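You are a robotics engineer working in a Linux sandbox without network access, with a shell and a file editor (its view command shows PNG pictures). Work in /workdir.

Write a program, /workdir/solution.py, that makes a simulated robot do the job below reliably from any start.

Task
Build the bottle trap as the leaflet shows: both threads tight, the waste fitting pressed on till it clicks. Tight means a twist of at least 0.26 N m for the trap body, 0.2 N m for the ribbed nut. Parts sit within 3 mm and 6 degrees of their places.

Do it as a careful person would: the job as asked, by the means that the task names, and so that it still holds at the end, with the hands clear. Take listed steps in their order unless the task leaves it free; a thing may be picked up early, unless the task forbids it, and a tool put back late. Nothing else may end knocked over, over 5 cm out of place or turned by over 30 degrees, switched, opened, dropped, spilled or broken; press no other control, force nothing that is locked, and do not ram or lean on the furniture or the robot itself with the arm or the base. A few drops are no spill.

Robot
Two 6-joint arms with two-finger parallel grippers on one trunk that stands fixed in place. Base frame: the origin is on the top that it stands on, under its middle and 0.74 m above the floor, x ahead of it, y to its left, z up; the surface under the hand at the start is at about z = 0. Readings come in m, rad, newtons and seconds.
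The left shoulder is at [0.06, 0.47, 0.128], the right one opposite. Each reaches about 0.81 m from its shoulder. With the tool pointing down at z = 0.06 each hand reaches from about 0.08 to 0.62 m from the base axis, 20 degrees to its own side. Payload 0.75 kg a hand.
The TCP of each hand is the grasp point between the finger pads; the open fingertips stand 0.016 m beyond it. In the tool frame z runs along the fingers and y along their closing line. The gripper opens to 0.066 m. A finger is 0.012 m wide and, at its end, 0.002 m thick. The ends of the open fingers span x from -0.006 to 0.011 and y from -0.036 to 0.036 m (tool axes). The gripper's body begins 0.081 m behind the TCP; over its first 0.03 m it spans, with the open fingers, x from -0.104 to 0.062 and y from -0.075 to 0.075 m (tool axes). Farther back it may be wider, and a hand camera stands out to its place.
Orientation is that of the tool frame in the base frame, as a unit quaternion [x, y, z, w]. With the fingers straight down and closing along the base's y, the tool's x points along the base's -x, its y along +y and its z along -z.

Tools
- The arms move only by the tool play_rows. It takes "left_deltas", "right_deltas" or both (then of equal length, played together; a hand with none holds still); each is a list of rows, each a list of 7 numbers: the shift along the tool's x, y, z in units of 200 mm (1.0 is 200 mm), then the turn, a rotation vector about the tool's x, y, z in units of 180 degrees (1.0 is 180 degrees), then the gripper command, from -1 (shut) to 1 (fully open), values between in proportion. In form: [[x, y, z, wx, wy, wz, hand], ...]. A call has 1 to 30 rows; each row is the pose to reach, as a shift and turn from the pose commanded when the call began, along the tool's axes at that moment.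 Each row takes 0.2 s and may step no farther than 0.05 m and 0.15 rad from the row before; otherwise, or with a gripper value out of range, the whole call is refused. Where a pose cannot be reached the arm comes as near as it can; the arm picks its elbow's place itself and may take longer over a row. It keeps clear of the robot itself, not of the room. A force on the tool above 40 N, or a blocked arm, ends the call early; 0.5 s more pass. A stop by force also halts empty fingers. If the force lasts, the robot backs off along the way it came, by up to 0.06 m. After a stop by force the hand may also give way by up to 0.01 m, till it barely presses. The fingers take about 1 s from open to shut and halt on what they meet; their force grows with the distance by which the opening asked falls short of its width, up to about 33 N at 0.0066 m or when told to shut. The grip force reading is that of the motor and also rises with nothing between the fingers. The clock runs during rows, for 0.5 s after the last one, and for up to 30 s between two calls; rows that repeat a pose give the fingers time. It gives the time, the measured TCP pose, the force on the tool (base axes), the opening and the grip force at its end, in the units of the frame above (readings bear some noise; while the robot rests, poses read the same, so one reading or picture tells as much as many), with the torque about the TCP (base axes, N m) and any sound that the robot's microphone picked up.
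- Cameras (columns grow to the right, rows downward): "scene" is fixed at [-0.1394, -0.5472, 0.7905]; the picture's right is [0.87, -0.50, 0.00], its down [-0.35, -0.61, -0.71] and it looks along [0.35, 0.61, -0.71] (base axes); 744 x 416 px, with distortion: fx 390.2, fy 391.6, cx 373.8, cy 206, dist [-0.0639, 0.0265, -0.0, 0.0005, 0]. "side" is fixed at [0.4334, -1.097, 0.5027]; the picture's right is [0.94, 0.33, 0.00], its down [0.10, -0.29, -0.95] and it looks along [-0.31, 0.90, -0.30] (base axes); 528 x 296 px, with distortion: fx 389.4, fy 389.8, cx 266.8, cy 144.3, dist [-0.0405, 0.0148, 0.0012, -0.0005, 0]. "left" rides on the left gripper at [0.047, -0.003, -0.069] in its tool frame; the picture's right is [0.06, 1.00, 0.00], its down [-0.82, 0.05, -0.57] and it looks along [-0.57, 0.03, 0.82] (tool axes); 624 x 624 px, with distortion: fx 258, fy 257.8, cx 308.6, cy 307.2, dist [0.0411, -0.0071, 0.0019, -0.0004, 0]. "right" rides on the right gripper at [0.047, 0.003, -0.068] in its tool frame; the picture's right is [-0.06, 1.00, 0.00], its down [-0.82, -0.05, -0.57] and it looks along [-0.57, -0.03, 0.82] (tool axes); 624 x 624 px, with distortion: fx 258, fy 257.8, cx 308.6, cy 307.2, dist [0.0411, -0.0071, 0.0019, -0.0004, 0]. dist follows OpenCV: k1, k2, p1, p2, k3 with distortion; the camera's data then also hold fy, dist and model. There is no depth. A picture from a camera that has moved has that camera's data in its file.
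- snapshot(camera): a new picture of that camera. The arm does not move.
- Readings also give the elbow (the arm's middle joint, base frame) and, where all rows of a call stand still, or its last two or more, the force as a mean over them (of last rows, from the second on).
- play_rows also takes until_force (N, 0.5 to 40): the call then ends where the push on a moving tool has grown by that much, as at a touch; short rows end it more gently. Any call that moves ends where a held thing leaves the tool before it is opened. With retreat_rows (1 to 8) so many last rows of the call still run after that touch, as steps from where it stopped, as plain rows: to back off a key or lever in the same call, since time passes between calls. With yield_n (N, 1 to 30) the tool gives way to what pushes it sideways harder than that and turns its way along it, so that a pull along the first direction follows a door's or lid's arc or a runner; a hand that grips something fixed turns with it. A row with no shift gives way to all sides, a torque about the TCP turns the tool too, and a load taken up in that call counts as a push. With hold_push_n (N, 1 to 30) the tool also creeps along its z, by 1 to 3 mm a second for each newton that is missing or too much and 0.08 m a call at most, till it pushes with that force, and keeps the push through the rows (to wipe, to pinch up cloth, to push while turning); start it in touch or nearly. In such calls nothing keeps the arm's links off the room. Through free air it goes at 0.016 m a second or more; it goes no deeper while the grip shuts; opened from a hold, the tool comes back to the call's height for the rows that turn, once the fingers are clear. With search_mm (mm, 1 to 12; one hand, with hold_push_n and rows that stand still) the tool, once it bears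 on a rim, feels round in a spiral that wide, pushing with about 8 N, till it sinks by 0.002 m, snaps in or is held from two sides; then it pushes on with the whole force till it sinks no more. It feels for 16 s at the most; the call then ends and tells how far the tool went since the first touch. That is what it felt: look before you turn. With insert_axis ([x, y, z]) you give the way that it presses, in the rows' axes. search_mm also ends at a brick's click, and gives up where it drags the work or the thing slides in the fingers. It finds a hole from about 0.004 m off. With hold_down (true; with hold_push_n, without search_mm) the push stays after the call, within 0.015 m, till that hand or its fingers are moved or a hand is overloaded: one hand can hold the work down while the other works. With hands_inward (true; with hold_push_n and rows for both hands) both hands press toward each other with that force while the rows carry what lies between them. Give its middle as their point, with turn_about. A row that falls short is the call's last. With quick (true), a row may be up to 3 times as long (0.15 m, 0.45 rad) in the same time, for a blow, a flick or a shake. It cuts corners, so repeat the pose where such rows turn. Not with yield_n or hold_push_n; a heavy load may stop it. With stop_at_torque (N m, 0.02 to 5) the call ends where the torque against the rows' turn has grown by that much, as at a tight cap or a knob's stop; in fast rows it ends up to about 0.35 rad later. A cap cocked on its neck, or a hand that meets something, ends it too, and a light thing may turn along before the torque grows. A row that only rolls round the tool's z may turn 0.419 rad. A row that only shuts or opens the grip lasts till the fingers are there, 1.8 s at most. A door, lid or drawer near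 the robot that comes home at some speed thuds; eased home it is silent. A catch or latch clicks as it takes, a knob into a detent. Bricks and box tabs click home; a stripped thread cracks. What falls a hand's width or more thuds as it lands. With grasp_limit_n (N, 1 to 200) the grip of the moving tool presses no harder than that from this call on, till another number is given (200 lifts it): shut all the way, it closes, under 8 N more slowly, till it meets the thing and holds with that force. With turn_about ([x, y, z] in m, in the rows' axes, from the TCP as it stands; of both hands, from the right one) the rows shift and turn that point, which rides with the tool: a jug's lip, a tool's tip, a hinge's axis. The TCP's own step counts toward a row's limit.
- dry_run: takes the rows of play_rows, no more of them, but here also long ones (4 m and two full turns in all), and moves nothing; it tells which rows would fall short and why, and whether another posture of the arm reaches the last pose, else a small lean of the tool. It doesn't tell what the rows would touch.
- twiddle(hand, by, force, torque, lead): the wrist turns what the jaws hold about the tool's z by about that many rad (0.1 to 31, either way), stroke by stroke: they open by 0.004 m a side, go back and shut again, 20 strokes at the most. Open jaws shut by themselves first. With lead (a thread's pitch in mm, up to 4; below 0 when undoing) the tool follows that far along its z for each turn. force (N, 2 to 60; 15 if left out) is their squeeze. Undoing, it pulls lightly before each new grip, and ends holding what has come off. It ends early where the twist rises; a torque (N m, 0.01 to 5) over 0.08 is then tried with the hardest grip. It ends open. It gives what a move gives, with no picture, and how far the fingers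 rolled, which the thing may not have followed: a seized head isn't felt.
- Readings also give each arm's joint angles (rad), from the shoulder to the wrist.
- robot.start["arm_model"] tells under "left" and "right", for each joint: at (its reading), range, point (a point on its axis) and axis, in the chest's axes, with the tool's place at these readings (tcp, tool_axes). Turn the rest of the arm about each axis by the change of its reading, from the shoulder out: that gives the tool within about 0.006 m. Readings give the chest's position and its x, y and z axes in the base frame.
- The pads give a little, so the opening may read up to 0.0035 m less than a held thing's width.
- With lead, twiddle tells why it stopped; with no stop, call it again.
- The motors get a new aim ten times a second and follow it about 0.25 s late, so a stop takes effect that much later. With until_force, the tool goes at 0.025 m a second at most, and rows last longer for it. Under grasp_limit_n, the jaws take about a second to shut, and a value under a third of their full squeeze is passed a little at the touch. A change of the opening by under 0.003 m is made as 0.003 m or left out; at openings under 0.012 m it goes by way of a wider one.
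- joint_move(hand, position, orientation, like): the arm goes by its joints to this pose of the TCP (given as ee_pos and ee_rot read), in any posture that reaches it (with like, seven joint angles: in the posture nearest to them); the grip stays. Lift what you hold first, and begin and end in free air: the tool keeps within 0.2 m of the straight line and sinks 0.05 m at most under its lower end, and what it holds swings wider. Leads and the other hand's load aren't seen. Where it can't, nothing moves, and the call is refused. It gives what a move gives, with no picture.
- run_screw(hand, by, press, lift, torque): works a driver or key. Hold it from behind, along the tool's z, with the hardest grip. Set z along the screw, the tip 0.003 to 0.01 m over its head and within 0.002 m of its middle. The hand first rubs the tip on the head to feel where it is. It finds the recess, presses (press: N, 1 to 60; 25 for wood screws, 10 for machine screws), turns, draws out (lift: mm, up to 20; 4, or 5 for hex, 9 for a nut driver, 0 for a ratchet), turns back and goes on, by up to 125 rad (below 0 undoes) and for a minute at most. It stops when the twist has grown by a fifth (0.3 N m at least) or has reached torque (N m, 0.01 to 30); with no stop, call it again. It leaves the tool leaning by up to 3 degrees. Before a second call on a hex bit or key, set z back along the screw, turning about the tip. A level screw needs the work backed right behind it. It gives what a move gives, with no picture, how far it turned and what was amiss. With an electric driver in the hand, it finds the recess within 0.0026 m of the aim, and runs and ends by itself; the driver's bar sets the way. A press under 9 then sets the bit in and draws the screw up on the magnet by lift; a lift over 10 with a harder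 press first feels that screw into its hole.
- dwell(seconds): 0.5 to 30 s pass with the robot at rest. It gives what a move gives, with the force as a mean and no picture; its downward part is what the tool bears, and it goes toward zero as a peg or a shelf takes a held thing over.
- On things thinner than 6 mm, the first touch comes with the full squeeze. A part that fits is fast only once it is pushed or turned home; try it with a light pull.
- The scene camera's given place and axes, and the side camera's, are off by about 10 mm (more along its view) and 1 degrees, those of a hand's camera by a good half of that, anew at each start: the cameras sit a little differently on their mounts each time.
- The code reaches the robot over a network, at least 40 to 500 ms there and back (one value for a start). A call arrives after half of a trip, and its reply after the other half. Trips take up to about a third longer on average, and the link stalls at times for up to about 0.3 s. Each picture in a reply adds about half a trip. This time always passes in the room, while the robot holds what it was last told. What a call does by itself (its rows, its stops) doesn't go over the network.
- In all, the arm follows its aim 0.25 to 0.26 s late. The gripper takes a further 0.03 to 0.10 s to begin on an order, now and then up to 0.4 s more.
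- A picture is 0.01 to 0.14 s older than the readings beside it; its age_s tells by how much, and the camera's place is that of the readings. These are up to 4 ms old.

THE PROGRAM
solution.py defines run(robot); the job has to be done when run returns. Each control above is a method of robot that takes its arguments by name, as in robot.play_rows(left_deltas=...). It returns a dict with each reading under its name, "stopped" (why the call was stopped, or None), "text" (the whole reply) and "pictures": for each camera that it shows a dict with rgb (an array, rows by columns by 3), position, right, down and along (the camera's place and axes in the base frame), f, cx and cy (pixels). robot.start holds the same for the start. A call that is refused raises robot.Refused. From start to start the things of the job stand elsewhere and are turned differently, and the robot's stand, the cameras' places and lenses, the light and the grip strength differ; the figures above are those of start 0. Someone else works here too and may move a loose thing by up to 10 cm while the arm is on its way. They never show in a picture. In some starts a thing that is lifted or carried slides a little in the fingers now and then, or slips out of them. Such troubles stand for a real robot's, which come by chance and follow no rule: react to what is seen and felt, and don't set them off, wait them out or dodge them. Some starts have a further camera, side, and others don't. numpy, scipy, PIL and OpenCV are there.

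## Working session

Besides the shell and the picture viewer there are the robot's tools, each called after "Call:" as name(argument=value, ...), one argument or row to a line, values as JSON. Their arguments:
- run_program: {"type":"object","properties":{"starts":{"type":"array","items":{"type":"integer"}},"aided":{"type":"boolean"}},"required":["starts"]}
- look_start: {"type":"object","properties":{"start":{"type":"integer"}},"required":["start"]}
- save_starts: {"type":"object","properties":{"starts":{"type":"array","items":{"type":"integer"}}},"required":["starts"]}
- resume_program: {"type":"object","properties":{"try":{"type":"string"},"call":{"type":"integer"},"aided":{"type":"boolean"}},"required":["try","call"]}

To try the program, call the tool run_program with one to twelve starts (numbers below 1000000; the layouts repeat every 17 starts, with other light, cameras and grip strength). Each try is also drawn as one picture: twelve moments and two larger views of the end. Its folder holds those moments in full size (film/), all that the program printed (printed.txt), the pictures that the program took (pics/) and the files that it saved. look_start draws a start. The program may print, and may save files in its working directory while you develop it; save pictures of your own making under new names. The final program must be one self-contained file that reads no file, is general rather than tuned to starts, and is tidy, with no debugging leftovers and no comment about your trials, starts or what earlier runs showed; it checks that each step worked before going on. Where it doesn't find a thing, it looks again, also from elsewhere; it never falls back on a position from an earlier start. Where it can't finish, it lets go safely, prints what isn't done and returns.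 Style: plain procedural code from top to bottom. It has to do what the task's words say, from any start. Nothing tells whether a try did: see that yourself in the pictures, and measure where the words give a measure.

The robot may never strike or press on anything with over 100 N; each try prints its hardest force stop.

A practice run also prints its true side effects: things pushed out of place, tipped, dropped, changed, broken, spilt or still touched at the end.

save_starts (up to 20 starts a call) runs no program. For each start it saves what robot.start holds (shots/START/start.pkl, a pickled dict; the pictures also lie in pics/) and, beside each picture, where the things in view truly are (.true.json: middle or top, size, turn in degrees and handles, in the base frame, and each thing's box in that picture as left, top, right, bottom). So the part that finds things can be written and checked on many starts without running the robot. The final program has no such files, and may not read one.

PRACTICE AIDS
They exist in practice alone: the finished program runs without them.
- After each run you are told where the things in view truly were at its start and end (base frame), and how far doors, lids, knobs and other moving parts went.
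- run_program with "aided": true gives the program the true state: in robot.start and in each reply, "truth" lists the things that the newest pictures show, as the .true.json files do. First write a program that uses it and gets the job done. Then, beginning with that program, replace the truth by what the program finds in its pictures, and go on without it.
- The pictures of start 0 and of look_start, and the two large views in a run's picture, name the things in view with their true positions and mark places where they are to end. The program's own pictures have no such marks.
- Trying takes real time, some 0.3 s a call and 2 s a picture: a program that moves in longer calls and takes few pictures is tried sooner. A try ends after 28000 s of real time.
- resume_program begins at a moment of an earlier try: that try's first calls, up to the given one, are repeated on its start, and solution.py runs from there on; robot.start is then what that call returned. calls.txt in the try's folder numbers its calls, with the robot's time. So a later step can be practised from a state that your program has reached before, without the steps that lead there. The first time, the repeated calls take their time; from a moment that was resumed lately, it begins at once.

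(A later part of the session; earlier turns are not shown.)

```bash
cd /workdir; cat dev/job.py
```

```text
# ---------------------------------------------------------------- taking and carrying

PAD, TIP = np.array([0.003, 0.0, 0.008]), np.array([0.0035, 0.0, 0.0135])
SPREAD = 0.032

# How a part is taken along its axis: the height over its base of the TCP (of TIP for a rubber ring), and the width that the fingers meet.
GRIPS = {'cup': (0.036, 0.056), 'ring': (0.003, 0.003), 'body': (0.081, 0.0386), 'tube': (0.095, 0.0322),
         'washer': (0.0035, 0.003), 'nut': (0.026, 0.049), 'fitting': (0.044, 0.056), 'strainer': (0.027, 0.013)}
# The pads' height over its base where it is taken aslant.
WAISTS = {'cup': 0.026, 'body': 0.0745, 'tube': 0.1, 'nut': 0.016, 'fitting': 0.044, 'strainer': 0.024}


def grips(name, slanted):
    """Ways to take a part: the tool's axes, the point of the tool that goes to a station on the part's axis, that station, the width.

    The sealing ring stays round if taken by its wall. The washer does so only on fingertips spread in its bore, which a
    width below 0 stands for. A ring on its edge is taken by its faces.
    """
    piece = name if name != 'stack' else 'body' if 'body' in S['stack'] else 'cup'
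    axes, level, (height, width) = axes_along(S['things'][name][:3, 2]), S['stack'].get(piece, 0.0), GRIPS[piece]
    pitches, ways = np.radians([*range(-170, -10, 10), *range(20, 180, 10)] if slanted else []), []
    for yaw in np.radians(np.arange(0, 360, 10)):
        if name == 'washer' and not slanted:
            ways.append((axes @ down(yaw), TIP, 0.005, -0.026))
        elif name in HUE:
            ways += [(axes @ down(yaw, pitch), TIP + [0, side * (GIRTH[name] - 0.0016), 0], height, width)
                     for pitch in [0, *pitches[np.abs(pitches) < 0.9]] for side in (-1, 1)]
            ways += [(axes @ down(yaw, 0, np.pi / 2), TIP + UP * (GIRTH[name] - 0.0025), HEIGHT[name] / 2, HEIGHT[name])] * slanted
        else:
            ways.append((axes @ down(yaw), np.zeros(3), level + height, width))
            ways += [(R, PAD, level + WAISTS[piece], width) for R in (axes @ down(yaw, pitch) for pitch in pitches) if abs(R[2, 1]) < 0.36]
    return [way for way in ways if way[0][2, 2] < -0.62]


def footing(name, T):
    """The frame, in the tool's, by which a part held at T is set down: as upright as the hand allows, or else on its side."""
    if T[2, 2] < (-0.55 if name in HUE else -0.97):
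        return T
    across, outside, hand = np.cross(T[:3, 2], -UP), carry(T, shell(name)), hand_points(WIDE)
    rights_itself = 0.6 * np.arctan2(2 * GIRTH.get(name, GIRTH['cup']), HEIGHT[name])
    for tilt in [*np.arange(0, rights_itself, 0.05), np.pi / 2]:
        R = turn(tilt * across / np.linalg.norm(across)) @ T[:3, :3]
        low = (outside @ R[:, 2]).min()
        if R[2, 2] < -0.15 and (hand @ R[:, 2]).min() > low + 0.004:
            break
    middle = carry(T, UP * HEIGHT[name] / 2 * (tilt > 1))
    return frame(middle + R[:, 2] * (low - middle @ R[:, 2]), R)


def gape(name, width):
    return abs(width + 0.013) if name in HUE else WIDE


def approach(name, way, margin=None):
    """Where the TCP takes a part in this way; with a margin, where the fingertips are still that far from the part."""
    T, (R, point, station, _) = S['things'][name], way
    p = carry(T, UP * station) - R @ point
    if margin is None:
        return p
    return p - R[:, 2] * (max(((p - carry(T, shell(name))) @ R[:, 2]).max() + 0.016, 0) + margin)


def best_grip(hand, name, slanted=False, movable=()):
    """The way to take a part that leaves the hand most room, if any is in reach, and what is in the way even so."""
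    T, options = S['things'][name], []
    for way in grips(name, slanted):
        R, width = way[0], way[3]
        place, along = frame(approach(name, way), R), R[:, 2] @ T[:3, 2] < -0.99
        points, spread = carry(place, hand_points(gape(name, width))), carry(place, hand_points(WIDE))
        above = [np.vstack([points[k::3], spread[k::3] - 0.045 * R[:, 2]]) + 0.04 * (k + 1) * UP for k in range(3)]
        room = gaps(np.vstack([points, spread - 0.03 * R[:, 2], spread - 0.06 * R[:, 2], *above]))
        own, leaflet = room.pop(name), room.pop('leaflet')
        below = min(points[:, 2].min() - ground(T[:3, 3])[2], off_ridges(np.vstack([points, carry(place, hand_points(abs(width)))])))
        if below < -0.003 or any(gap < -0.008 for part, gap in room.items() if part not in movable):
            continue
        if own < 0.001 and not along and name not in HUE:
            continue
        held = np.linalg.inv(place) @ T
        cost = sum(min(max(0.02 - gap, 0) + 5 * max(0.004 - gap, 0), 0.02 if part in movable else 1) for part, gap in room.items())
        cost += 0.4 * max(0.02 - leaflet, 0) + 2 * max(0.005 - below, 0) + 10 * max(-below, 0)
        cost += 0.002 * abs(wrap(np.arctan2(-R[1, 0], -R[0, 0]) - bearing(hand, T[:3, 3])))
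        cost += (0.012 + 0.02 * abs(R[2, 1])) * (not along) + 0.01 * max(R[2, 2] + 0.92, 0)
        cost += 0.07 * np.arccos(min(footing(name, held)[:3, 2] @ held[:3, 2], 1))
        cost += 0.01 * sum(part == name and np.abs(np.diag(R.T @ tried)).min() > 0.93 for part, tried in S['tried'])
        options.append((cost, place, way, min(room, key=room.get) if min(room.values()) < 0.002 else None))
    options = (option for option in sorted(options, key=lambda option: option[0]) if reachable(hand, option[1][:3, 3], option[2][0]))
    for _, (cost, place, way, blocker) in zip(range(30), options):
        if route(hand, place[:3, 3], way[0], 0.04, True) and route(hand, approach(name, way, 0.024), way[0], strict=True):
            R = way[0]; print('   grip', hand, name, 'yaw', round(np.degrees(wrap(np.arctan2(-R[1, 0], -R[0, 0]) - bearing(hand, T[:3, 3])))), 'z', R[:, 2], 'pitch', round(np.degrees(np.arccos(min(-R[:, 2] @ T[:3, 2], 1)))), 'cost', mm(cost), blocker)  #D
            return way, blocker
    return None, None


def laden(hand):
    """Whether something halts the fingers as they shut or spread."""
    return opening(hand) > 0.001 if S['grip'][hand] == -1 else opening(hand) < SPREAD - 0.002


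def grasp(hand, name, way):
    """Take a part in this way and lift it."""
    need(way, f'the {hand} hand cannot get at the {name}')
    R, point, station, width = way
    S['tried'].append((name, R))
    fingers(hand, WIDE)
    travel(hand, approach(name, way, 0.024), R)
    view = look(hand)
    sight(name, view)
    need(not missing([view], name), f'something beside the {name} has been moved')
    line(hand, approach(name, way, 0.008), R)
    sight(name, look(hand), 0.003)
    fingers(hand, gape(name, width))
    line(hand, approach(name, way), R, 0.004)
    settle(hand, point, carry(S['things'][name], UP * station))
    T = np.linalg.inv(frame(*pose(hand))) @ S['things'][name]
    centred = carry(T, UP * station) * [1, 0, 1] + point * [0, 1, 0]
    T = frame(centred, turn(T[1, 2] * np.cross([0, 1, 0], T[:3, 2])) @ T[:3, :3]) @ frame(-UP * station)
    fingers(hand, SPREAD * (width < 0))
    rep(hand, 'shut')  #D
    need(-0.0075 < opening(hand) - abs(width) < 0.004, f'the fingers did not meet the {name}')
    S['held'][hand] = name, T
    del S['things'][name]
    rise(hand, 0.03)
    need(inspect(hand, look(hand)) or laden(hand), f'the {name} is not in the fingers')
    S['tried'] = []


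def tool_for(hand, target, yaw=0.0):
    """The tool's pose that stands the held part on the target."""
    T = footing(*S['held'][hand])
    R = down(bearing(hand, target[:3, 3]) + yaw)
    axis = R @ T[:3, 2]
    R = turn(np.cross(axis, target[:3, 2]) / np.sinc(np.arccos(min(axis @ target[:3, 2], 1)) / np.pi)) @ R
    return target[:3, 3] - R @ T[:3, 3], R


def free_place(hand, wish):
    """A bare spot near the wish, and the hand's yaw, for standing the held part with room all round.

    The spot lies well to the hand's own side if the wish does, and else where both hands reach it.
    The stack's outlet is to point away from the hand that steadies it.
    """
    name, T = S['held'][hand]
    points, spots, options = burden(hand, WIDE), [], []
    for spot in lattice(np.arange(0.065, 0.29, 0.02), np.arange(-0.3, 0.31, 0.02), [0.0]).reshape(-1, 3):
        spot = ground(spot)
        low, high = clearance(spot[None] + UP * 0.02), clearance(spot[None] + UP * 0.13)
        room = min(low - (0.085 if name == 'tube' else 0.045), high - 0.075, 0.025)
        region = SIDE[hand] * (spot[1] - S['bench'][1]) > 0.08 if SIDE[hand] * wish[1] > 0.05 else abs(spot[1]) < (0.03 if name in ('cup', 'stack') else 0.07)
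        if region and room > -0.03 and off_ridges(spot[None] + UP * 0.005) > 0.038:
            spots.append((room, 0.06 * np.linalg.norm(spot - wish), spot))
    for room, remote, spot in sorted(spots, key=lambda entry: entry[1] - entry[0])[:60]:
        for yaw in np.radians(np.arange(-160, 161, 20)):
            p, R = tool_for(hand, frame(spot), yaw)
            outlet, cost = R @ T[:3, 0], remote + 0.003 * abs(yaw)
            if name == 'stack' and 'body' in S['stack']:
                cost = remote + 0.03 * abs(wrap(np.arctan2(outlet[1], outlet[0]) - bearing(S['holder'], spot)))
            there = carry(frame(p, R), points)
            options.append((cost - min(clearance(there), room) + 3 * max(0.003 - off_ridges(there), 0), spot, yaw))
    options = (option for option in sorted(options, key=lambda option: option[0]) if reachable(hand, *tool_for(hand, frame(option[1]), option[2])))
    for _, (cost, spot, yaw) in zip(range(40), options):
        if route(hand, *tool_for(hand, frame(spot), yaw), 0.05, True):
            print('   place', name, mm(spot), round(np.degrees(yaw)), 'cost', mm(cost))  #D
            return spot, yaw
    raise RuntimeError(f'there is no room to set the {name} down')


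def let_go(hand):
    """Release the held part, moving the fingers no farther than its place allows."""
    name, _ = S['held'].pop(hand)
    slight = 0.012 if S['grip'][hand] == -1 else -0.012
    fingers(hand, opening(hand) + slight if name in ('ring', 'washer', 'strainer') else WIDE)


def set_down(hand, wish):
    """Stand the held part on a free spot near the wish and lift the hand off it."""
    spot, yaw = free_place(hand, wish)
    travel(hand, *tool_for(hand, frame(spot + UP * 0.015), yaw))
    inspect(hand, look(hand))
    name, T = S['held'][hand]
    line(hand, *tool_for(hand, frame(spot + UP * 0.003), yaw), 0.003)
    sink(hand, placed(hand, footing(name, T)[:3, 3])[0][2] - spot[2] + 0.001)
    T = frame(*pose(hand)) @ T
    S['things'][name] = T if T[2, 2] < 0.5 else upright(frame(np.r_[T[:2, 3], spot[2]], T[:3, :3]))
    if name in ('cup', 'stack'):
        S['bench'] = spot
    let_go(hand)
    rise(hand, max(spot[2] + HEIGHT[name] + 0.03 - pose(hand)[0][2], 0.03))


def shift(name, wish, clearings=2):
    """Take a part however it lies, after moving aside others that are in the way, and stand it near the wish."""
    withdraw()
    first, movable = nearest_hand(S['things'][name][:3, 3] + [0, np.sign(wish[1]) * 0.08, 0]), GRIPS if clearings else ()
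    for count, hand in enumerate((first, other(first)) * 2):
        park(other(hand))
        way, blocker = best_grip(hand, name, True, movable)
        if blocker in movable:
            shift(blocker, BENCH + [0.1, SIDE[hand] * 0.2, 0], 0)
            return shift(name, wish, clearings - 1)
        if way and (blocker != 'stack' or count > 1):
            break
    grasp(hand, name, way)
    set_down(hand, wish)


def make_ready(hand, name):
    """See to it that a part stands where this hand can take it from above, out of the other's way."""
    for _ in range(3):
        if S['steady'] is None:
            park(other(hand))
        way, blocker = best_grip(hand, name)
        aside = SIDE[hand] * (S['things'][name][1, 3] - S['bench'][1]) > 0.07 or 'tube' not in S['stack']
        if way and aside and not blocker:
            return
        shift(name, BENCH + [0.06, SIDE[hand] * (0.2 if 'tube' in S['stack'] else 0.1), 0])


def recover(name):
    """Find what has gone, and bring the stack back where it has been moved or has fallen; if it fell apart, begin anew."""
    sought = set()
    while set(S['lost']) - sought:
        part = min(set(S['lost']) - sought, key=lambda part: part != 'stack')
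        sought.add(part)
        seek(part)
    threaded = S['stack'].get('body', 1) < THREADED
    if S['stack'] and not threaded and ('stack' in S['lost'] or on_stack(0)[2, 2] < 0.9):
        for part in S['stack']:
            lose(part, S['bench'])
        S['things'].pop('stack', None)
        S['lost'].pop('stack', None)
        S.update(stack={}, step=1)
        raise RuntimeError('the stack has fallen apart')
    for part in ('stack', name):
        need(part not in S['lost'], f'the {part} is nowhere to be seen')
    if S['stack'] and not S['steady'] and 'nut' not in S['stack'] and (threaded or 'body' not in S['stack']):
        if on_stack(0)[2, 2] < 0.997 or np.linalg.norm(on_stack(0)[:3, 3] - S['bench']) > 0.03:
            shift('stack', BENCH)


# ---------------------------------------------------------------- holding the stack still

def lookout(hand, p):
    """The pose, drawn in toward the shoulder, from which the hand swings level to face this place."""
    R = down(bearing(hand, p))
    return np.r_[SHOULDER[hand][:2] - 0.15 * R[:2, 0], 0.27], R


def steady(hand, T, height, tilt):
    """Take the stack, which has the pose T, from the side and this high above its base."""
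    def room(R):
        points = carry(frame(carry(T, UP * height), R), hand_points(WIDE))
        return min(clearance(points, 'stack'), clearance(points - 0.06 * R[:, 2], 'stack'), 0.015)

    p = carry(T, UP * height)
    R = max((down(bearing(hand, p) + yaw, np.pi / 2 - tilt) for yaw in (0, 0.15, -0.15, 0.3, -0.3, 0.45, -0.45)), key=room)
    fingers(hand, WIDE)
    travel(hand, *lookout(hand, p))
    S['steady'] = hand
    swing(hand, posture(hand, p - 0.13 * R[:, 2] + UP * 0.05, R))
    line(hand, p - 0.055 * R[:, 2], R, 0.015)
    view = look(hand)
    P, share = locate('stack', [T], view, (0.006, 0.006, 0.003), (0.002, 0.002, 0.002, 0.01, 0.01, 0.1), around('stack', view))
    print('   side', mm(P[:3, 3]), 'moved', mm(P[:3, 3] - T[:3, 3]), 'tilt', np.degrees(P[:2, 2]).round(1), round(share, 2), 'room', mm(room(R)))  #D
    if share < SEEN and 'stack' in S['things']:
        lose('stack', T[:3, 3])
    need(share >= SEEN, 'the stack is not where it was')
    p = carry(P, UP * height)
    line(hand, p, R, 0.008)
    for _ in range(5):
        at, J = placed(hand)
        miss = (p - at) @ R[:, 1]
        if abs(miss) < 0.0006:
            break
        nudge(hand, np.eye(6)[3] * miss / (J[:, 3] @ R[:, 1]))
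    press(hand, 0)
    print('   side miss', mm((p - placed(hand)[0]) @ R))  #D
    shut(hand)
    rep(hand, 'steady')  #D
    need(0.048 < opening(hand) < 0.06, 'the fingers did not meet the stack')


def withdraw():
    """Take the steadying hand off the stack."""
    hand = S['steady']
    if hand:
        fingers(hand, WIDE)
        p, R = pose(hand)
        spare = np.linalg.norm((p - SHOULDER[hand])[:2]) - 0.35
        if spare > 0.08:
            line(hand, p - 0.05 * R[:, 2], R, 0.01)
        if spare > 0.02:
            line(hand, p - spare * R[:, 2] + UP * 0.05, R)
        swing(hand, posture(hand, *lookout(hand, p)))
        S['steady'] = None
        if 'stack' in S['things']:
            S['things']['stack'] = upright(S['things']['stack'])
        park(hand)


# ---------------------------------------------------------------- putting parts on

STROKE = 2.85
LEAD = 0.003 / (2 * np.pi)
THREADED = 0.0435
TIGHT = 0.58


def offer(hand):
    """Look at the held part and at the stack together, and bring the part over the stack; gives the hand's yaw."""
    above, yaw = HEIGHT['stack'] + 0.014, SIDE[hand] * np.pi / 2 * ('body' in S['stack'])
    p, R = tool_for(hand, on_stack(above), yaw)
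    travel(hand, p - R[:, 0] * 0.045, R)
    view = look(hand)
    need(inspect(hand, view), f'the {S["held"][hand][0]} is not in the fingers')
    sight('stack', view)
    line(hand, *tool_for(hand, on_stack(above - 0.002), yaw))
    return yaw


def line_up(hand, target, yaw):
    """Bring the held part to where it sinks onto the target by the shoulder alone."""
    line(hand, *tool_for(hand, frame(UP * 0.004) @ target, yaw), 0.004)
    settle(hand, S['held'][hand][1][:3, 3], target[:3, 3], 0.003, 0.0004)


def over(hand, level):
    """How high the held part's base is over this level of the stack."""
    return placed(hand, S['held'][hand][1][:3, 3])[0][2] - on_stack(level)[2, 3]


def hook_on(hand):
    """Hang one side of the held washer over the tube's rim, draw it back until the other side is outside too, and lower it."""
    yaw = offer(hand)
    middle, entry = S['held'][hand][1][:3, 3], LEVELS['washer'][0]
    rim, away = on_stack(entry)[:3, 3], -pose(hand)[1][:, 0]
    line_up(hand, frame(rim + 0.0018 * away + UP * 0.002, turn(0.12 * np.cross(UP, away))), yaw)
    note(hand, rim, away, 'lined')  #D
    sink(hand, over(hand, entry - 0.0004))
    note(hand, rim, away, 'hung')  #D
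    slide(hand, middle, rim - 0.0012 * away)
    note(hand, rim, away, 'drawn')  #D
    sink(hand, over(hand, entry - 0.004))
    note(hand, rim, away, 'lowered')  #D


def insert(hand):
    """Lower the held part onto the stack until it rests there."""
    name = S['held'][hand][0]
    entry, rest, _ = LEVELS[name]
    for count in range(4):
        yaw = offer(hand)
        line_up(hand, on_stack(entry), yaw)
        tell(name, 'cup', 'tube')  #D
        short = sink(hand, over(hand, max(rest, entry - 0.008)))
        print('   entered', mm(short), mm(over(hand, rest)))  #D
        if short < 0.003 and entry - rest > 0.008:
            line(hand, *tool_for(hand, on_stack(rest), yaw), 0.004)
            sink(hand, over(hand, rest))
        print('   rests', mm(over(hand, rest))); rep(hand)  #D
        if over(hand, rest) < (0.0011 + 0.0002 * count if name == 'body' else 0.003):
            return
        line(hand, *tool_for(hand, on_stack(HEIGHT['stack'] + 0.012), yaw), 0.004)
    raise RuntimeError(f'the {name} does not go on')


def bring(name):
    """Put a part on the stack, unless it is there already, and keep hold of it; gives the hand.

    The hand beside the trap's tray does the first parts, and then steadies the stack for the other.
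    """
    early = name in ('ring', 'body', 'tube')
    hand = S['holder'] if early else other(S['holder'])
    recover(name)
    if name not in S['stack']:
        make_ready(hand, name)
    if not S['steady']:
        park(other(hand))
        if not early:
            park(hand)
            steady(S['holder'], on_stack(0), 0.085, 0.0)
            press(S['holder'], 3)
    if name not in S['stack']:
        grasp(hand, name, best_grip(hand, name)[0])
        (hook_on if name == 'washer' else insert)(hand)
        seated(name, frame(*pose(hand)) @ S['held'][hand][1], LEVELS[name][1])
    return hand


def hover(hand, yaw=0.0):
    """Lift the hand off the stack and look down on it."""
    if hand in S['held']:
        let_go(hand)
    p = on_stack(HEIGHT['stack'] + 0.03)[:3, 3]
    if np.linalg.norm((p - pose(hand)[0])[:2]) < 0.04 and p[2] > pose(hand)[0][2] + 0.003:
        rise(hand, p[2] - pose(hand)[0][2])
    fingers(hand, WIDE)
    travel(hand, p, down(bearing(hand, p) + yaw))
    view = look(hand)
    sight('stack', view)
    return view


def confirm(hand, name, tolerance=0.0025):
    """Check by sight, from several sides if need be, that a part is home; one that isn't on the stack is lost.

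    A rubber ring may stop short, since the next part drives it home.
    """
    entry, _, home = LEVELS[name]
    seen, (low, high) = False, (home - 0.007, entry - 0.003) if name in HUE else (home - tolerance, home + tolerance)
    for yaw in (0.0, 1.2, -1.2):
        P, share = gauge(name, hover(hand, yaw), 0.008)
        tell(name, 'cup')  #D
        seen |= share > SEEN
        if share > SEEN and low < P[2, 3] - on_stack(0)[2, 3] < high:
            return join(name, home)
    if name in HUE or not seen:
        join(name, None)
        lose(name, on_stack(0)[:3, 3])
    raise RuntimeError(f'the {name} is not home')


def regrip(hand, name):
    """Take the load off a part on the stack, let go, roll back, and take it again on its axis."""
    if S['held'].pop(hand, None) is None and S['grip'][hand] > -1:
        hover(hand)
        line(hand, on_stack(S['stack'][name] + GRIPS[name][0])[:3, 3], pose(hand)[1], 0.005)
    press(hand, 0)
    ease(hand)
    fingers(hand, WIDE)
    roll(hand, -STROKE - joints(hand)[5])
    P, share = gauge(name, look(hand), 0.003, 0.008 if name == 'body' else 0.004)
    need(share > SEEN, f'the {name} is not on its thread')
    if name == 'body':
        S['things']['stack'][:2, 3] = P[:2, 3]
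    seated(name, P, min(P[2, 3] - on_stack(0)[2, 3], LEVELS[name][1]))
    settle(hand, np.zeros(3), np.r_[P[:2, 3], on_stack(S['stack'][name] + GRIPS[name][0])[2, 3]])
    shut(hand)
    need(-0.006 < opening(hand) - GRIPS[name][1] < 0.004, f'the fingers did not meet the {name}')


def tighten(hand, name, new_stroke):
    """Turn the part in the fingers, in small steps near its seat, until the twist has risen to TIGHT or the fingers slip."""
    free, firm = (S['stack'][name] - LEVELS[name][2] - 0.001) / LEAD, 0.0
    while free > -15:
        if joints(hand)[5] > STROKE - 0.05:
            new_stroke()
        step = min(max(free, 0.1), 1.0, STROKE - joints(hand)[5]) if twist(hand) < 0.2 else 0.04
        roll(hand, step)
        free -= step
        firm = firm + step if twist(hand) > 0.36 else 0.0
        print(f'{free:.2f}:{twist(hand):.2f}', end=' ')  #D
        if twist(hand) > TIGHT or firm > 0.35:
            print()  #D
            join(name, LEVELS[name][2])
            return press(hand, 0)
    raise RuntimeError(f'the {name} does not come tight')


# ---------------------------------------------------------------- the leaflet's steps

def place_cup():
    recover('cup')
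    for _ in range(3):
        T = S['things']['cup']
        if T[2, 2] > 0.997 and (np.abs(T[:3, 3] - S['bench']) < [0.018, 0.03, 0.003]).all() and off_ridges(T[None, :3, 3]) > 0.035:
            S['things']['stack'] = S['things'].pop('cup')
            S['bench'] = T[:3, 3].copy()
            return join('cup', 0.0)
        shift('cup', BENCH)
    raise RuntimeError('the cup does not stand between the hands')


def drop_in(name):
    recover(name)
    if name not in HUE or name not in S['stack']:
        confirm(bring(name), name)


def screw_on_body():
    """Run the body down against the table's grip on the cup, then lift both and tighten with the other hand on the cup."""
    hand = bring('body')
    if S['held'].pop(hand, None) is None:
        regrip(hand, 'body')
    for _ in range(5):
        if S['stack']['body'] > THREADED:
            press(hand, 17)
            angle = STROKE - joints(hand)[5]
            roll(hand, angle)
            rep(hand, 'rolled'); tell('body', 'cup')  #D
            S['things']['stack'][:3, :3] = turn(-UP * angle) @ S['things']['stack'][:3, :3]
            regrip(hand, 'body')
    need(S['stack']['body'] < THREADED, 'the body does not take the thread')
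    S['held'][hand] = 'stack', np.linalg.inv(frame(*pose(hand))) @ S['things'].pop('stack')
    rise(hand, 0.07)
    press(hand, 0)
    steady(other(hand), frame(*pose(hand)) @ S['held'][hand][1], 0.017, 0.1)

    def new_stroke():
        fingers(other(hand), WIDE)
        roll(hand, -STROKE - joints(hand)[5])
        shut(other(hand))

    tighten(hand, 'body', new_stroke)
    tell('body', 'cup')  #D
    withdraw()
    outlet = S['held'][hand][1][:2, 0]
    S['held'][hand] = 'stack', frame(UP * (LEVELS['body'][2] + GRIPS['body'][0]), down(np.arctan2(outlet[1], outlet[0]) + np.pi))
    need(inspect(hand, look(hand)), 'the stack is not in the fingers')
    set_down(hand, BENCH)
    confirm(hand, 'body', 0.002)


def screw_on_nut():
    hand = bring('nut')

    def new_stroke():
        regrip(hand, 'nut')
        press(hand, 4)

    new_stroke()
    tighten(hand, 'nut', new_stroke)
    fingers(hand, WIDE)
    confirm(hand, 'nut', 0.002)


def press_on_fitting():
    """Push on the fitting's flange with both fingertips until it clicks."""
    hand = bring('fitting')
    P, share = gauge('fitting', hover(hand), 0.004, 0.002)
    if share < SEEN:
        return confirm(hand, 'fitting')
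    tips, flange, R = np.array([0.004, 0.0, 0.016]), carry(P, UP * (HEIGHT['fitting'] - 0.001)), pose(hand)[1]
    fingers(hand, 0.047)
    line(hand, flange + UP * 0.005 - R @ tips, R, 0.004)
    settle(hand, tips, flange, 0.004)
    sink(hand, 0.004)
    for force in range(5, 41, 4):
        if not S['snapped']:
            press(hand, force)
            rep(hand, f'push {force}')  #D
    press(hand, 0)
    need(S['snapped'], 'the fitting does not click')
    confirm(hand, 'fitting')


def stand_back():
    """Take the steadying hand away, see that the trap stands as it should, and clear the other hand too."""
    withdraw()
    recover('stack')
    confirm(other(S['holder']), 'strainer')
    back_off()


def back_off():
    """Bring both hands, empty, to their parking places, setting down what they carry."""
    if any(name == 'stack' for name, _ in S['held'].values()):
        withdraw()
    for hand in sorted(set(HANDS) - {S['steady']}, key=lambda hand: abs(pose(hand)[0][1])):
        name = S['held'].get(hand, [None])[0]
        if name in S['stack']:
            let_go(hand)
        elif not name and S['grip'][hand] == -1:
            fingers(hand, WIDE if opening(hand) > 0.005 else 0.014)
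        near = 'stack' in S['things'] and np.linalg.norm(pose(hand)[0][:2] - S['things']['stack'][:2, 3]) < 0.06
        lift = (HEIGHT['stack'] + 0.012 if near else 0.04) - carry(frame(*pose(hand)), burden(hand, WIDE))[:, 2].min()
        if lift > 0:
            rise(hand, lift)
        p, R = pose(hand)
        if gaps(carry(frame(p, R), burden(hand, WIDE)))['mast'] < 0:
            line(hand, p + 0.04 * np.r_[p[:2], 0] / np.linalg.norm(p[:2]), R)
        if hand in S['held']:
            if laden(hand) or inspect(hand, look(hand)):
                set_down(hand, BENCH + [0.04, SIDE[hand] * 0.2, 0] if name != 'stack' else BENCH)
            else:
                lose(S['held'].pop(hand)[0], pose(hand)[0])
        fingers(hand, WIDE)
        park(hand)
    withdraw()


def wake(robot):
    S.update(robot=robot, now=robot.start, aim={}, adrift=set(HANDS), grip=dict.fromkeys(HANDS, 1.0), snapped=False, seeks=0, step=0,
             cal={hand: np.zeros(15) for hand in HANDS}, things={}, lost={}, held={}, stack={}, steady=None, tried=[], bench=BENCH)
    learn_mounts(robot.start)


STEPS = [('finding the parts', survey), ('the cup', place_cup), ('the sealing ring', lambda: drop_in('ring')),
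         ('the trap body', screw_on_body), ('the dip tube', lambda: drop_in('tube')), ('the washer', lambda: drop_in('washer')),
         ('the ribbed nut', screw_on_nut), ('the waste fitting', press_on_fitting), ('the strainer', lambda: drop_in('strainer')),
         ('the last check', stand_back)]


def attempt(action):
    """Do something; tells whether it went well."""
    try:
        action()
    except (RuntimeError, ValueError, LookupError, S['robot'].Refused) as trouble:
        print('Trouble:', trouble)
        S['adrift'] = set(HANDS)
        TROUBLE(trouble)  #D
        return False
    return True


def run(robot):
    wake(robot)
    troubles = 0
    while S['step'] < len(STEPS):
        if attempt(STEPS[S['step']][1]):
            S['step'] += 1
            checkpoint(str(S['step'] - 1))  #D
            continue
        troubles += 1
        if not any(attempt(back_off) for _ in range(3)) or troubles > PATIENCE:
            print('Not done:', ', '.join(words for words, _ in STEPS[S['step']:]))
            return
    print('The bottle trap is built.')
```

```bash
cd /workdir; cat dev/arm.py dev/dbg.py
```

```text
import cv2
import numpy as np
from scipy.ndimage import uniform_filter
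from scipy.spatial import cKDTree
from scipy.spatial.transform import Rotation

HANDS = ('left', 'right')
UP = np.array([0.0, 0.0, 1.0])

# ---------------------------------------------------------------- the arms

SHOULDER = {'left': np.array([0.06, 0.47, 0.128]), 'right': np.array([0.06, -0.47, 0.128])}
AXES = np.array([[0, 0, 1], [0, 1, 0], [0, 1, 0], [0, 0, 1], [0, 1, 0], [0, 0, 1.0]])
LINKS = np.array([[0, 0, 0], [0.05955, 0, 0.3], [0, 0, 0.3], [0, 0, 0], [0, 0, 0], [0, 0, 0.1998]])
SIGNS = {'left': np.array([-1, 1, 1, -1, 1, -1]), 'right': np.ones(6)}
LIMITS = np.array([[-3.0, -1.78, 0.42, -3.0, -1.8, -3.0], [3.0, 1.2, 3.05, 3.0, 2.17, 3.0]])
STIFFNESS = 300.0

S = {}


def need(condition, complaint):
    if not condition:
        raise RuntimeError(complaint)


def turn(vector):
    return cv2.Rodrigues(np.asarray(vector, float))[0]


def turn_of(matrix):
    return Rotation.from_matrix(matrix).as_rotvec()


def other(hand):
    return HANDS[hand == 'left']


def chain(hand, q):
    """Place, axes and Jacobian of the tool at these joint angles."""
    p, R, points, axes = SHOULDER[hand], np.eye(3), [], []
    for axis, link, angle in zip(AXES, LINKS, q):
        points.append(p)
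        axes.append(R @ axis)
        R = R @ turn(axis * angle)
        p = p + R @ link
    axes = np.array(axes)
    return p, R, np.vstack([np.cross(axes, p - np.array(points)).T, axes.T])


def truly(hand, q):
    """The same for joint readings, put right by the calibration."""
    p, R, J = chain(hand, q + S['cal'][hand][:6])
    return p + S['cal'][hand][12:], R, J


def solve(hand, p, R, q):
    """Joint readings, near q, at which the tool truly has this pose."""
    for _ in range(60):
        c, Rc, J = truly(hand, q)
        miss = np.r_[p - c, turn_of(R @ Rc.T)]
        if np.abs(miss).max() < 1e-6:
            break
        step = np.linalg.solve(J.T @ J + 1e-6 * np.eye(6), J.T @ miss)
        q = q + step / max(1, np.abs(step).max() / 0.3)
    return q


def joints(hand):
    """The joint readings, refined by the more finely read tool pose."""
    now = S['now']
    q = np.array(now[hand + '_joint angles'])[[0, 1, 3, 4, 5, 6]] * SIGNS[hand]
    p, R, J = chain(hand, q)
    miss = np.r_[now[hand + '_ee_pos'] - p, turn_of(Rotation.from_quat(now[hand + '_ee_rot']).as_matrix() @ R.T)]
    weight = np.repeat([1e4, 1e3], 3)
    rows = np.vstack([J * weight[:, None], 2e3 * np.eye(6)])
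    return q + np.linalg.lstsq(rows, np.r_[miss * weight, np.zeros(6)], rcond=None)[0]


def pose(hand):
    return truly(hand, joints(hand))[:2]


def bearing(hand, p):
    return np.arctan2(p[1] - SHOULDER[hand][1], p[0] - SHOULDER[hand][0])


def down(yaw, pitch=0.0, lean=0.0):
    """Fingers down, the camera looking toward yaw; pitch swings the fingers that way, lean to its left."""
    return turn([0, 0, yaw]) @ turn([lean, 0, 0]) @ turn([0, -pitch, 0]) @ np.diag([-1.0, 1.0, -1.0])


def wrap(angle, period=2 * np.pi):
    return (angle + period / 2) % period - period / 2


def posture(hand, p, R):
    """Joint readings for a pose, with the elbow up and the forearm unrolled."""
    wrist = p - LINKS[5, 2] * R[:, 2]
    toward = bearing(hand, wrist)
    out, high = np.linalg.norm((wrist - SHOULDER[hand])[:2]), wrist[2] - SHOULDER[hand][2]
    bend, crank = 2 * np.arccos(min(np.hypot(out, high) / 0.606, 0.999)), np.arctan2(LINKS[1, 0], LINKS[1, 2])
    rise = np.arctan2(out, high) - bend / 2
    pitch = np.pi - np.arctan2(R[:2, 2] @ [np.cos(toward), np.sin(toward)], -R[2, 2])
    roll = wrap(toward + np.pi / 2 - np.arctan2(R[1, 1], R[0, 1]))
    return solve(hand, p, R, np.array([toward, rise - crank, bend + crank, 0.0, pitch - rise - bend, roll]))


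def call(name, **arguments):
    reply = getattr(S['robot'], name)(**arguments)
    if 'left_ee_pos' in reply:
        S['now'] = reply
    return reply


def slack(q):
    """By how much each joint trails its aim: the sag under its load, and the play that friction leaves."""
    elbow = 0.05955 * np.cos(q[1]) + 0.3 * np.sin(q[1])
    load = 7.4 * elbow + 11.3 * (elbow + 0.3 * np.sin(q[1] + q[2])) + 0.7 * np.sin(q[1] + q[2] + q[4])
    return 1e-3 * np.array([0, -3.3 - 3.1 * load, -6.5, 0, 0, 0]), 1e-3 * np.array([2.7, 7 + 2 * abs(load), 7.8, 2.6, 3.5, 3.5])


def rows_for(hand, aims):
    p0, R0, _ = chain(hand, S['aim'][hand])
    poses = [chain(hand, aim) for aim in aims]
    return {hand + '_deltas': [[*(R0.T @ (p - p0) / 0.2), *(turn_of(R0.T @ R) / np.pi), S['grip'][hand]] for p, R, _ in poses]}


def play(hand, aims):
    reply = call('play_rows', **rows_for(hand, aims))
    S['aim'][hand] = aims[-1]
    S['snapped'] |= 'snap' in reply['text'] or 'click' in reply['text']
    if reply['stopped'] or 'out of reach' in reply['text']:
        S['adrift'] = set(HANDS)
        if 'left the tool' in reply['text'] and hand in S['held']:
            S['lost'][S['held'].pop(hand)[0]] = pose(hand)[0]
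        raise RuntimeError(f'the {hand} arm was stopped: {reply["stopped"] or "out of reach"}')


def sync(hand):
    """Where the commanded pose isn't known, make it so by commanding the one that the arm has."""
    if hand in S['adrift']:
        S['adrift'].remove(hand)
        q = joints(hand)
        S['aim'][hand] = q + slack(q)[0]
        p, R, _ = chain(hand, S['aim'][hand])
        try:
            call('joint_move', hand=hand, position=list(p), orientation=list(Rotation.from_matrix(R).as_quat()),
                 like=list(S['now'][hand + '_joint angles']))
        except S['robot'].Refused:
            S['adrift'].add(hand)


def follow(hand, path):
    """Play a path of joint angles, each aim set ahead by the joint's sag and friction."""
    sync(hand)
    for first in range(0, len(path), 28):
        part = path[first:first + 28]
        q = joints(hand)
        sag, band = slack(q)
        lead = np.clip((S['aim'][hand] - q - sag) / band, -2.0, 2.0)
        way = np.abs(part[-1] - q)
        edge = np.clip(0.75 + way / 0.04, 0, 1)
        aims = []
        for goal in part:
            sense = np.sign(goal - q)
            moving = (np.abs(goal - q) > 0.3e-3) & (way > 0.8e-3)
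            lead = np.where(moving & (lead * sense < edge), sense * edge, lead)
            lead = np.where(way > 0.02, np.clip(lead, -1, 1), lead)
            sag, band = slack(goal)
            aims.append(goal + sag + lead * band)
            q = goal
        play(hand, aims + aims[-1:] * 2)


def line(hand, p, R, step=0.025):
    """Move the tool along a straight line."""
    p0, R0 = pose(hand)
    spin = turn_of(R0.T @ R)
    count = int(max(np.linalg.norm(p - p0) / step, np.linalg.norm(spin) / 0.11)) + 1
    path = [joints(hand)]
    for share in np.arange(1, count + 1) / count:
        path.append(solve(hand, p0 + (p - p0) * share, R0 @ turn(spin * share), path[-1]))
    follow(hand, path[1:])


def rise(hand, height):
    p, R = pose(hand)
    line(hand, p + UP * height, R, 0.01)


def swing(hand, goal):
    """Move by the joints to these joint readings."""
    q = joints(hand)
    poses = [chain(hand, q + (goal - q) * share) for share in np.linspace(0, 1, 21)]
    pace = max(max(np.linalg.norm(b[0] - a[0]) / 0.03, np.linalg.norm(turn_of(a[1].T @ b[1])) / 0.115)
               for a, b in zip(poses, poses[1:]))
    count = int(20 * pace) + 1
    follow(hand, [q + (goal - q) * k / count for k in range(1, count + 1)])


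def nudge(hand, step):
    """Move only the joints that step names, and leave all of them at ease."""
    sync(hand)
    q = joints(hand)
    sag, band = slack(q)
    rows = int(abs(step[1]) / 0.006) + 1
    push = [q + step * k / rows + sag + np.sign(step) * band for k in range(1, rows + 1)]
    play(hand, push + push[-1:] * 2 + [q + step + sag] * 2)


def placed(hand, point=np.zeros(3)):
    """Where a point of the tool's frame is, and how it moves with each joint."""
    p, R, J = truly(hand, joints(hand))
    return p + R @ point, J[:3] + np.cross(J[3:].T, R @ point).T


def settle(hand, point, goal, gap=0.0, within=0.0006):
    """Work a point of the tool's frame to where the shoulder alone would lower it by gap onto the goal.

    The wrist does the fine work, since the other joints stick.
    """
    R = pose(hand)[1]
    for count in range(14):
        p, J = placed(hand, point)
        drop, *wrist = np.linalg.solve(J[:, [1, 3, 4]], goal - p)
        aside, high = np.linalg.norm(J[:2, 3:5] @ wrist), -J[2, 1] * drop - gap
        slow = 1 + max(count - 6, 0) / 2.5
        if aside < within * slow and abs(high) < max(0.0008, gap / 3) * slow:
            return
        if aside > 0.004:
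            line(hand, goal + J[:, 1] * gap / J[2, 1] - R @ point, R, 0.004)
        else:
            step = np.array([0, -high / J[2, 1] * (abs(high) >= max(0.0008, gap / 3)), 0, *wrist, 0])
            step[3:5] *= np.abs(step[3:5]) * 0.2 > within / 2
            nudge(hand, step)
    raise RuntimeError(f'the {hand} hand does not get to its place')


def sink(hand, depth):
    """Lower the tool by the shoulder alone, which keeps its line best; gives what it fell short by."""
    goal = pose(hand)[0][2] - depth
    for extra in (0, 0.001, 0.002, 0.004):
        p, J = placed(hand)
        if p[2] - goal < 0.001 or (extra and S['now'][hand + '_force'][2] > 14):
            break
        nudge(hand, np.eye(6)[1] * (goal - extra - p[2]) / J[2, 1])
    return pose(hand)[0][2] - goal


def slide(hand, point, goal):
    """Move a point of the tool's frame sideways by the wrist alone."""
    p, J = placed(hand, point)
    nudge(hand, np.r_[0, 0, 0, np.linalg.solve(J[:2, 3:5], (goal - p)[:2]), 0])


def ease(hand, height=0.002):
    """Lift the tool a little by the shoulder alone."""
    nudge(hand, np.eye(6)[1] * height / placed(hand)[1][2, 1])


def press(hand, force):
    """Aim so far beyond where the tool is that it pushes down with about this force; 0 sets the arm at ease."""
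    sync(hand)
    q = joints(hand)
    sag, band = slack(q)
    aim = q + sag + np.eye(6)[1] * band[1] * (force > 0)
    aim[1:3] -= force * placed(hand)[1][2, 1:3] / STIFFNESS
    play(hand, [S['aim'][hand] + (aim - S['aim'][hand]) * min(k / 3, 1) for k in range(1, 6)])


def roll(hand, angle):
    count = int(abs(angle) / 0.3) + 1
    play(hand, [S['aim'][hand] + np.eye(6)[5] * angle * min(k / count, 1) for k in range(1, count + 3)])


def twist(hand):
    """The torque with which the hand turns the work about the tool's z."""
    return -float(np.dot(S['now'][hand + '_wrist_torque'], pose(hand)[1][:, 2]))


def fingers(hand, width):
    grip = float(np.clip(width / 0.033 - 1, -1, 1))
    if grip != S['grip'][hand]:
        S['grip'][hand] = grip
        play(hand, [S['aim'][hand]] * 6)


def shut(hand):
    S['grip'][hand] = -1.0
    play(hand, [S['aim'][hand]] * 6)


def opening(hand):
    return S['now'][hand + '_grip_width']


import pickle,os,glob
np.set_printoptions(precision=3,suppress=True,linewidth=200)
LOG=[]; TRUTH={}; N=[0]
import builtins
_log=open('log.txt','w')
def print(*a,**k):
    builtins.print(*a,**k,file=_log,flush=True)
    if a and str(a[0]).startswith(('Trouble','Not done','The bottle','cpu','>>')): builtins.print(' '.join(map(str,a))[:100],flush=True)
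_call=call; _look=look
def call(name,**kw):
    r=_call(name,**kw); N[0]+=1
    TRUTH.update({t['name']:t for t in r.get('truth',[])})
    if 'left_ee_pos' in r and (r['stopped'] or extras(r)): print('   !',N[0],name,*(extras(r) or [r['stopped']]))
    return r
def extras(r): return [l for l in r['text'].split('\n') if l.strip() and not l.startswith(('left_','right_','chest','clock','left joints','right joints','stops so far'))]
def look(h):
    v=_look(h); LOG.append(dict(v,rgb=cv2.imencode('.jpg',np.ascontiguousarray(v['rgb']),[cv2.IMWRITE_JPEG_QUALITY,97,cv2.IMWRITE_JPEG_SAMPLING_FACTOR,cv2.IMWRITE_JPEG_SAMPLING_FACTOR_444])[1],n=N[0],truth=dict(TRUTH),cal={k:c.copy() for k,c in S['cal'].items()})); return v
def rep(h,tag=''):
    r=S['now']; p,R=pose(h)
    print(f"#{N[0]} {r['clock']:.0f}s {tag} {h} p",np.round(p*1000,1),'z',np.round(np.degrees(R[:2,2]),1),'q5',round(joints(h)[5],2),'F',r[h+'_force'],'T',r[h+'_wrist_torque'],'w',r[h+'_grip_width'],'g',r[h+'_gripper_force'])
def TT(n): return ([v for k,v in TRUTH.items() if k.endswith(n)]+[dict(centre=[0,0,0],yaw=0,tilt=0,foot_top_z=0)])[0]
def tell(*names):
    if not TRUTH: return
    call('snapshot',camera='scene')
    for n in dict.fromkeys(names):
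        t=TT('cup' if n=='stack' else n); print('   TRUTH',n,t['centre'],'yaw',t['yaw'],'tilt',t['tilt'],t['foot_top_z'],{k:v for k,v in t.items() if k not in('name','centre','yaw','tilt','foot_top_z','size','box')} or '')
def slim(o):
    if isinstance(o,dict): return {k:slim(v) for k,v in o.items() if k not in ('watch','robot','smooth','free','solid','pictures','now')}
    if isinstance(o,(list,tuple)): return type(o)(slim(v) for v in o)
    return o
def checkpoint(tag):
    call('dwell',seconds=0.5)
    pickle.dump((slim({k:v for k,v in S.items() if k!='survey' or tag=='0'}),N[0],TRUTH),open(f'state_{tag}.pkl','wb')); print('CHECKPOINT',tag,'call',N[0],'sim',round(S['now']['clock']),time.strftime('%H:%M:%S'))
def restore(robot,run,tag):
    s,N[0],t=pickle.load(open(glob.glob(f'/workdir/runs/{run}/state_{tag}.pkl')[0],'rb')); S.update(s); TRUTH.update(t)
    S['robot'],S['now']=robot,robot.start
    for n,l in list(S['stack'].items()): join(n,l)
def end(): pickle.dump((slim(LOG),slim({k:v for k,v in S.items() if k!='survey'})),open('log.pkl','wb'))
D=np.radians
def mm(v): return np.round(np.array(v)*1000,1)
def lag(h):
    q=joints(h); sag,band=slack(q); print('      q',q,'aim-q-sag',mm(S['aim'][h]-q-sag),'band',mm(band))

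PATIENCE=5
import traceback,time
def TROUBLE(t): print('      at',' > '.join(f.name for f in traceback.extract_tb(t.__traceback__)[1:]),'call',N[0])
def neighbours(name,view):
    out=[]
    for part,T in S['things'].items():
        if part==name: continue
        eye=np.linalg.inv(camera(view)); oth=around(part,view)
        n=len(part_outline(view,part,eye@T,[(a,eye@b) for a,b in oth])[1])
        if n>20: out.append((part,n,round(refine(part,T,[view],[0.002,0.002,0.001,0,0,0],(4,2),oth)[1],2)))
    print('   near',out)
_run=run
def run(robot):
    try: _run(robot)
    finally: end(); print('cpu',round(time.process_time()))
def resume(run_,tag,first):
    global wake
    RUN[0]=run_
    def wake(robot): S.update(tried=[],bench=BENCH); restore(robot,run_,tag); S['step']=first; old_state()
def old_state():
    if 'ridges' not in S:
        now=S['things']; S['things']=pickle.load(open(glob.glob(f'/workdir/runs/{RUN[0]}/state_0.pkl')[0],'rb'))[0]['things']; note_ridges(); S['things']=now
        if 'stack' in now: S['bench']=now['stack'][:3,3].copy()
RUN=[None]

def note(hand,rim,away,tag):
    name,T=S['held'][hand]; d=placed(hand,T[:3,3])[0]-rim; t=''
    if TRUTH: call('snapshot',camera=hand); t=TT(name); t=(t['centre'],t['tilt'],t['foot_top_z'])
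    print('   hook',name,tag,mm([d@away,d@np.cross(UP,away),d[2]]),'F',S['now'][hand+'_force'],t)
ERR=[np.zeros(3)]
```

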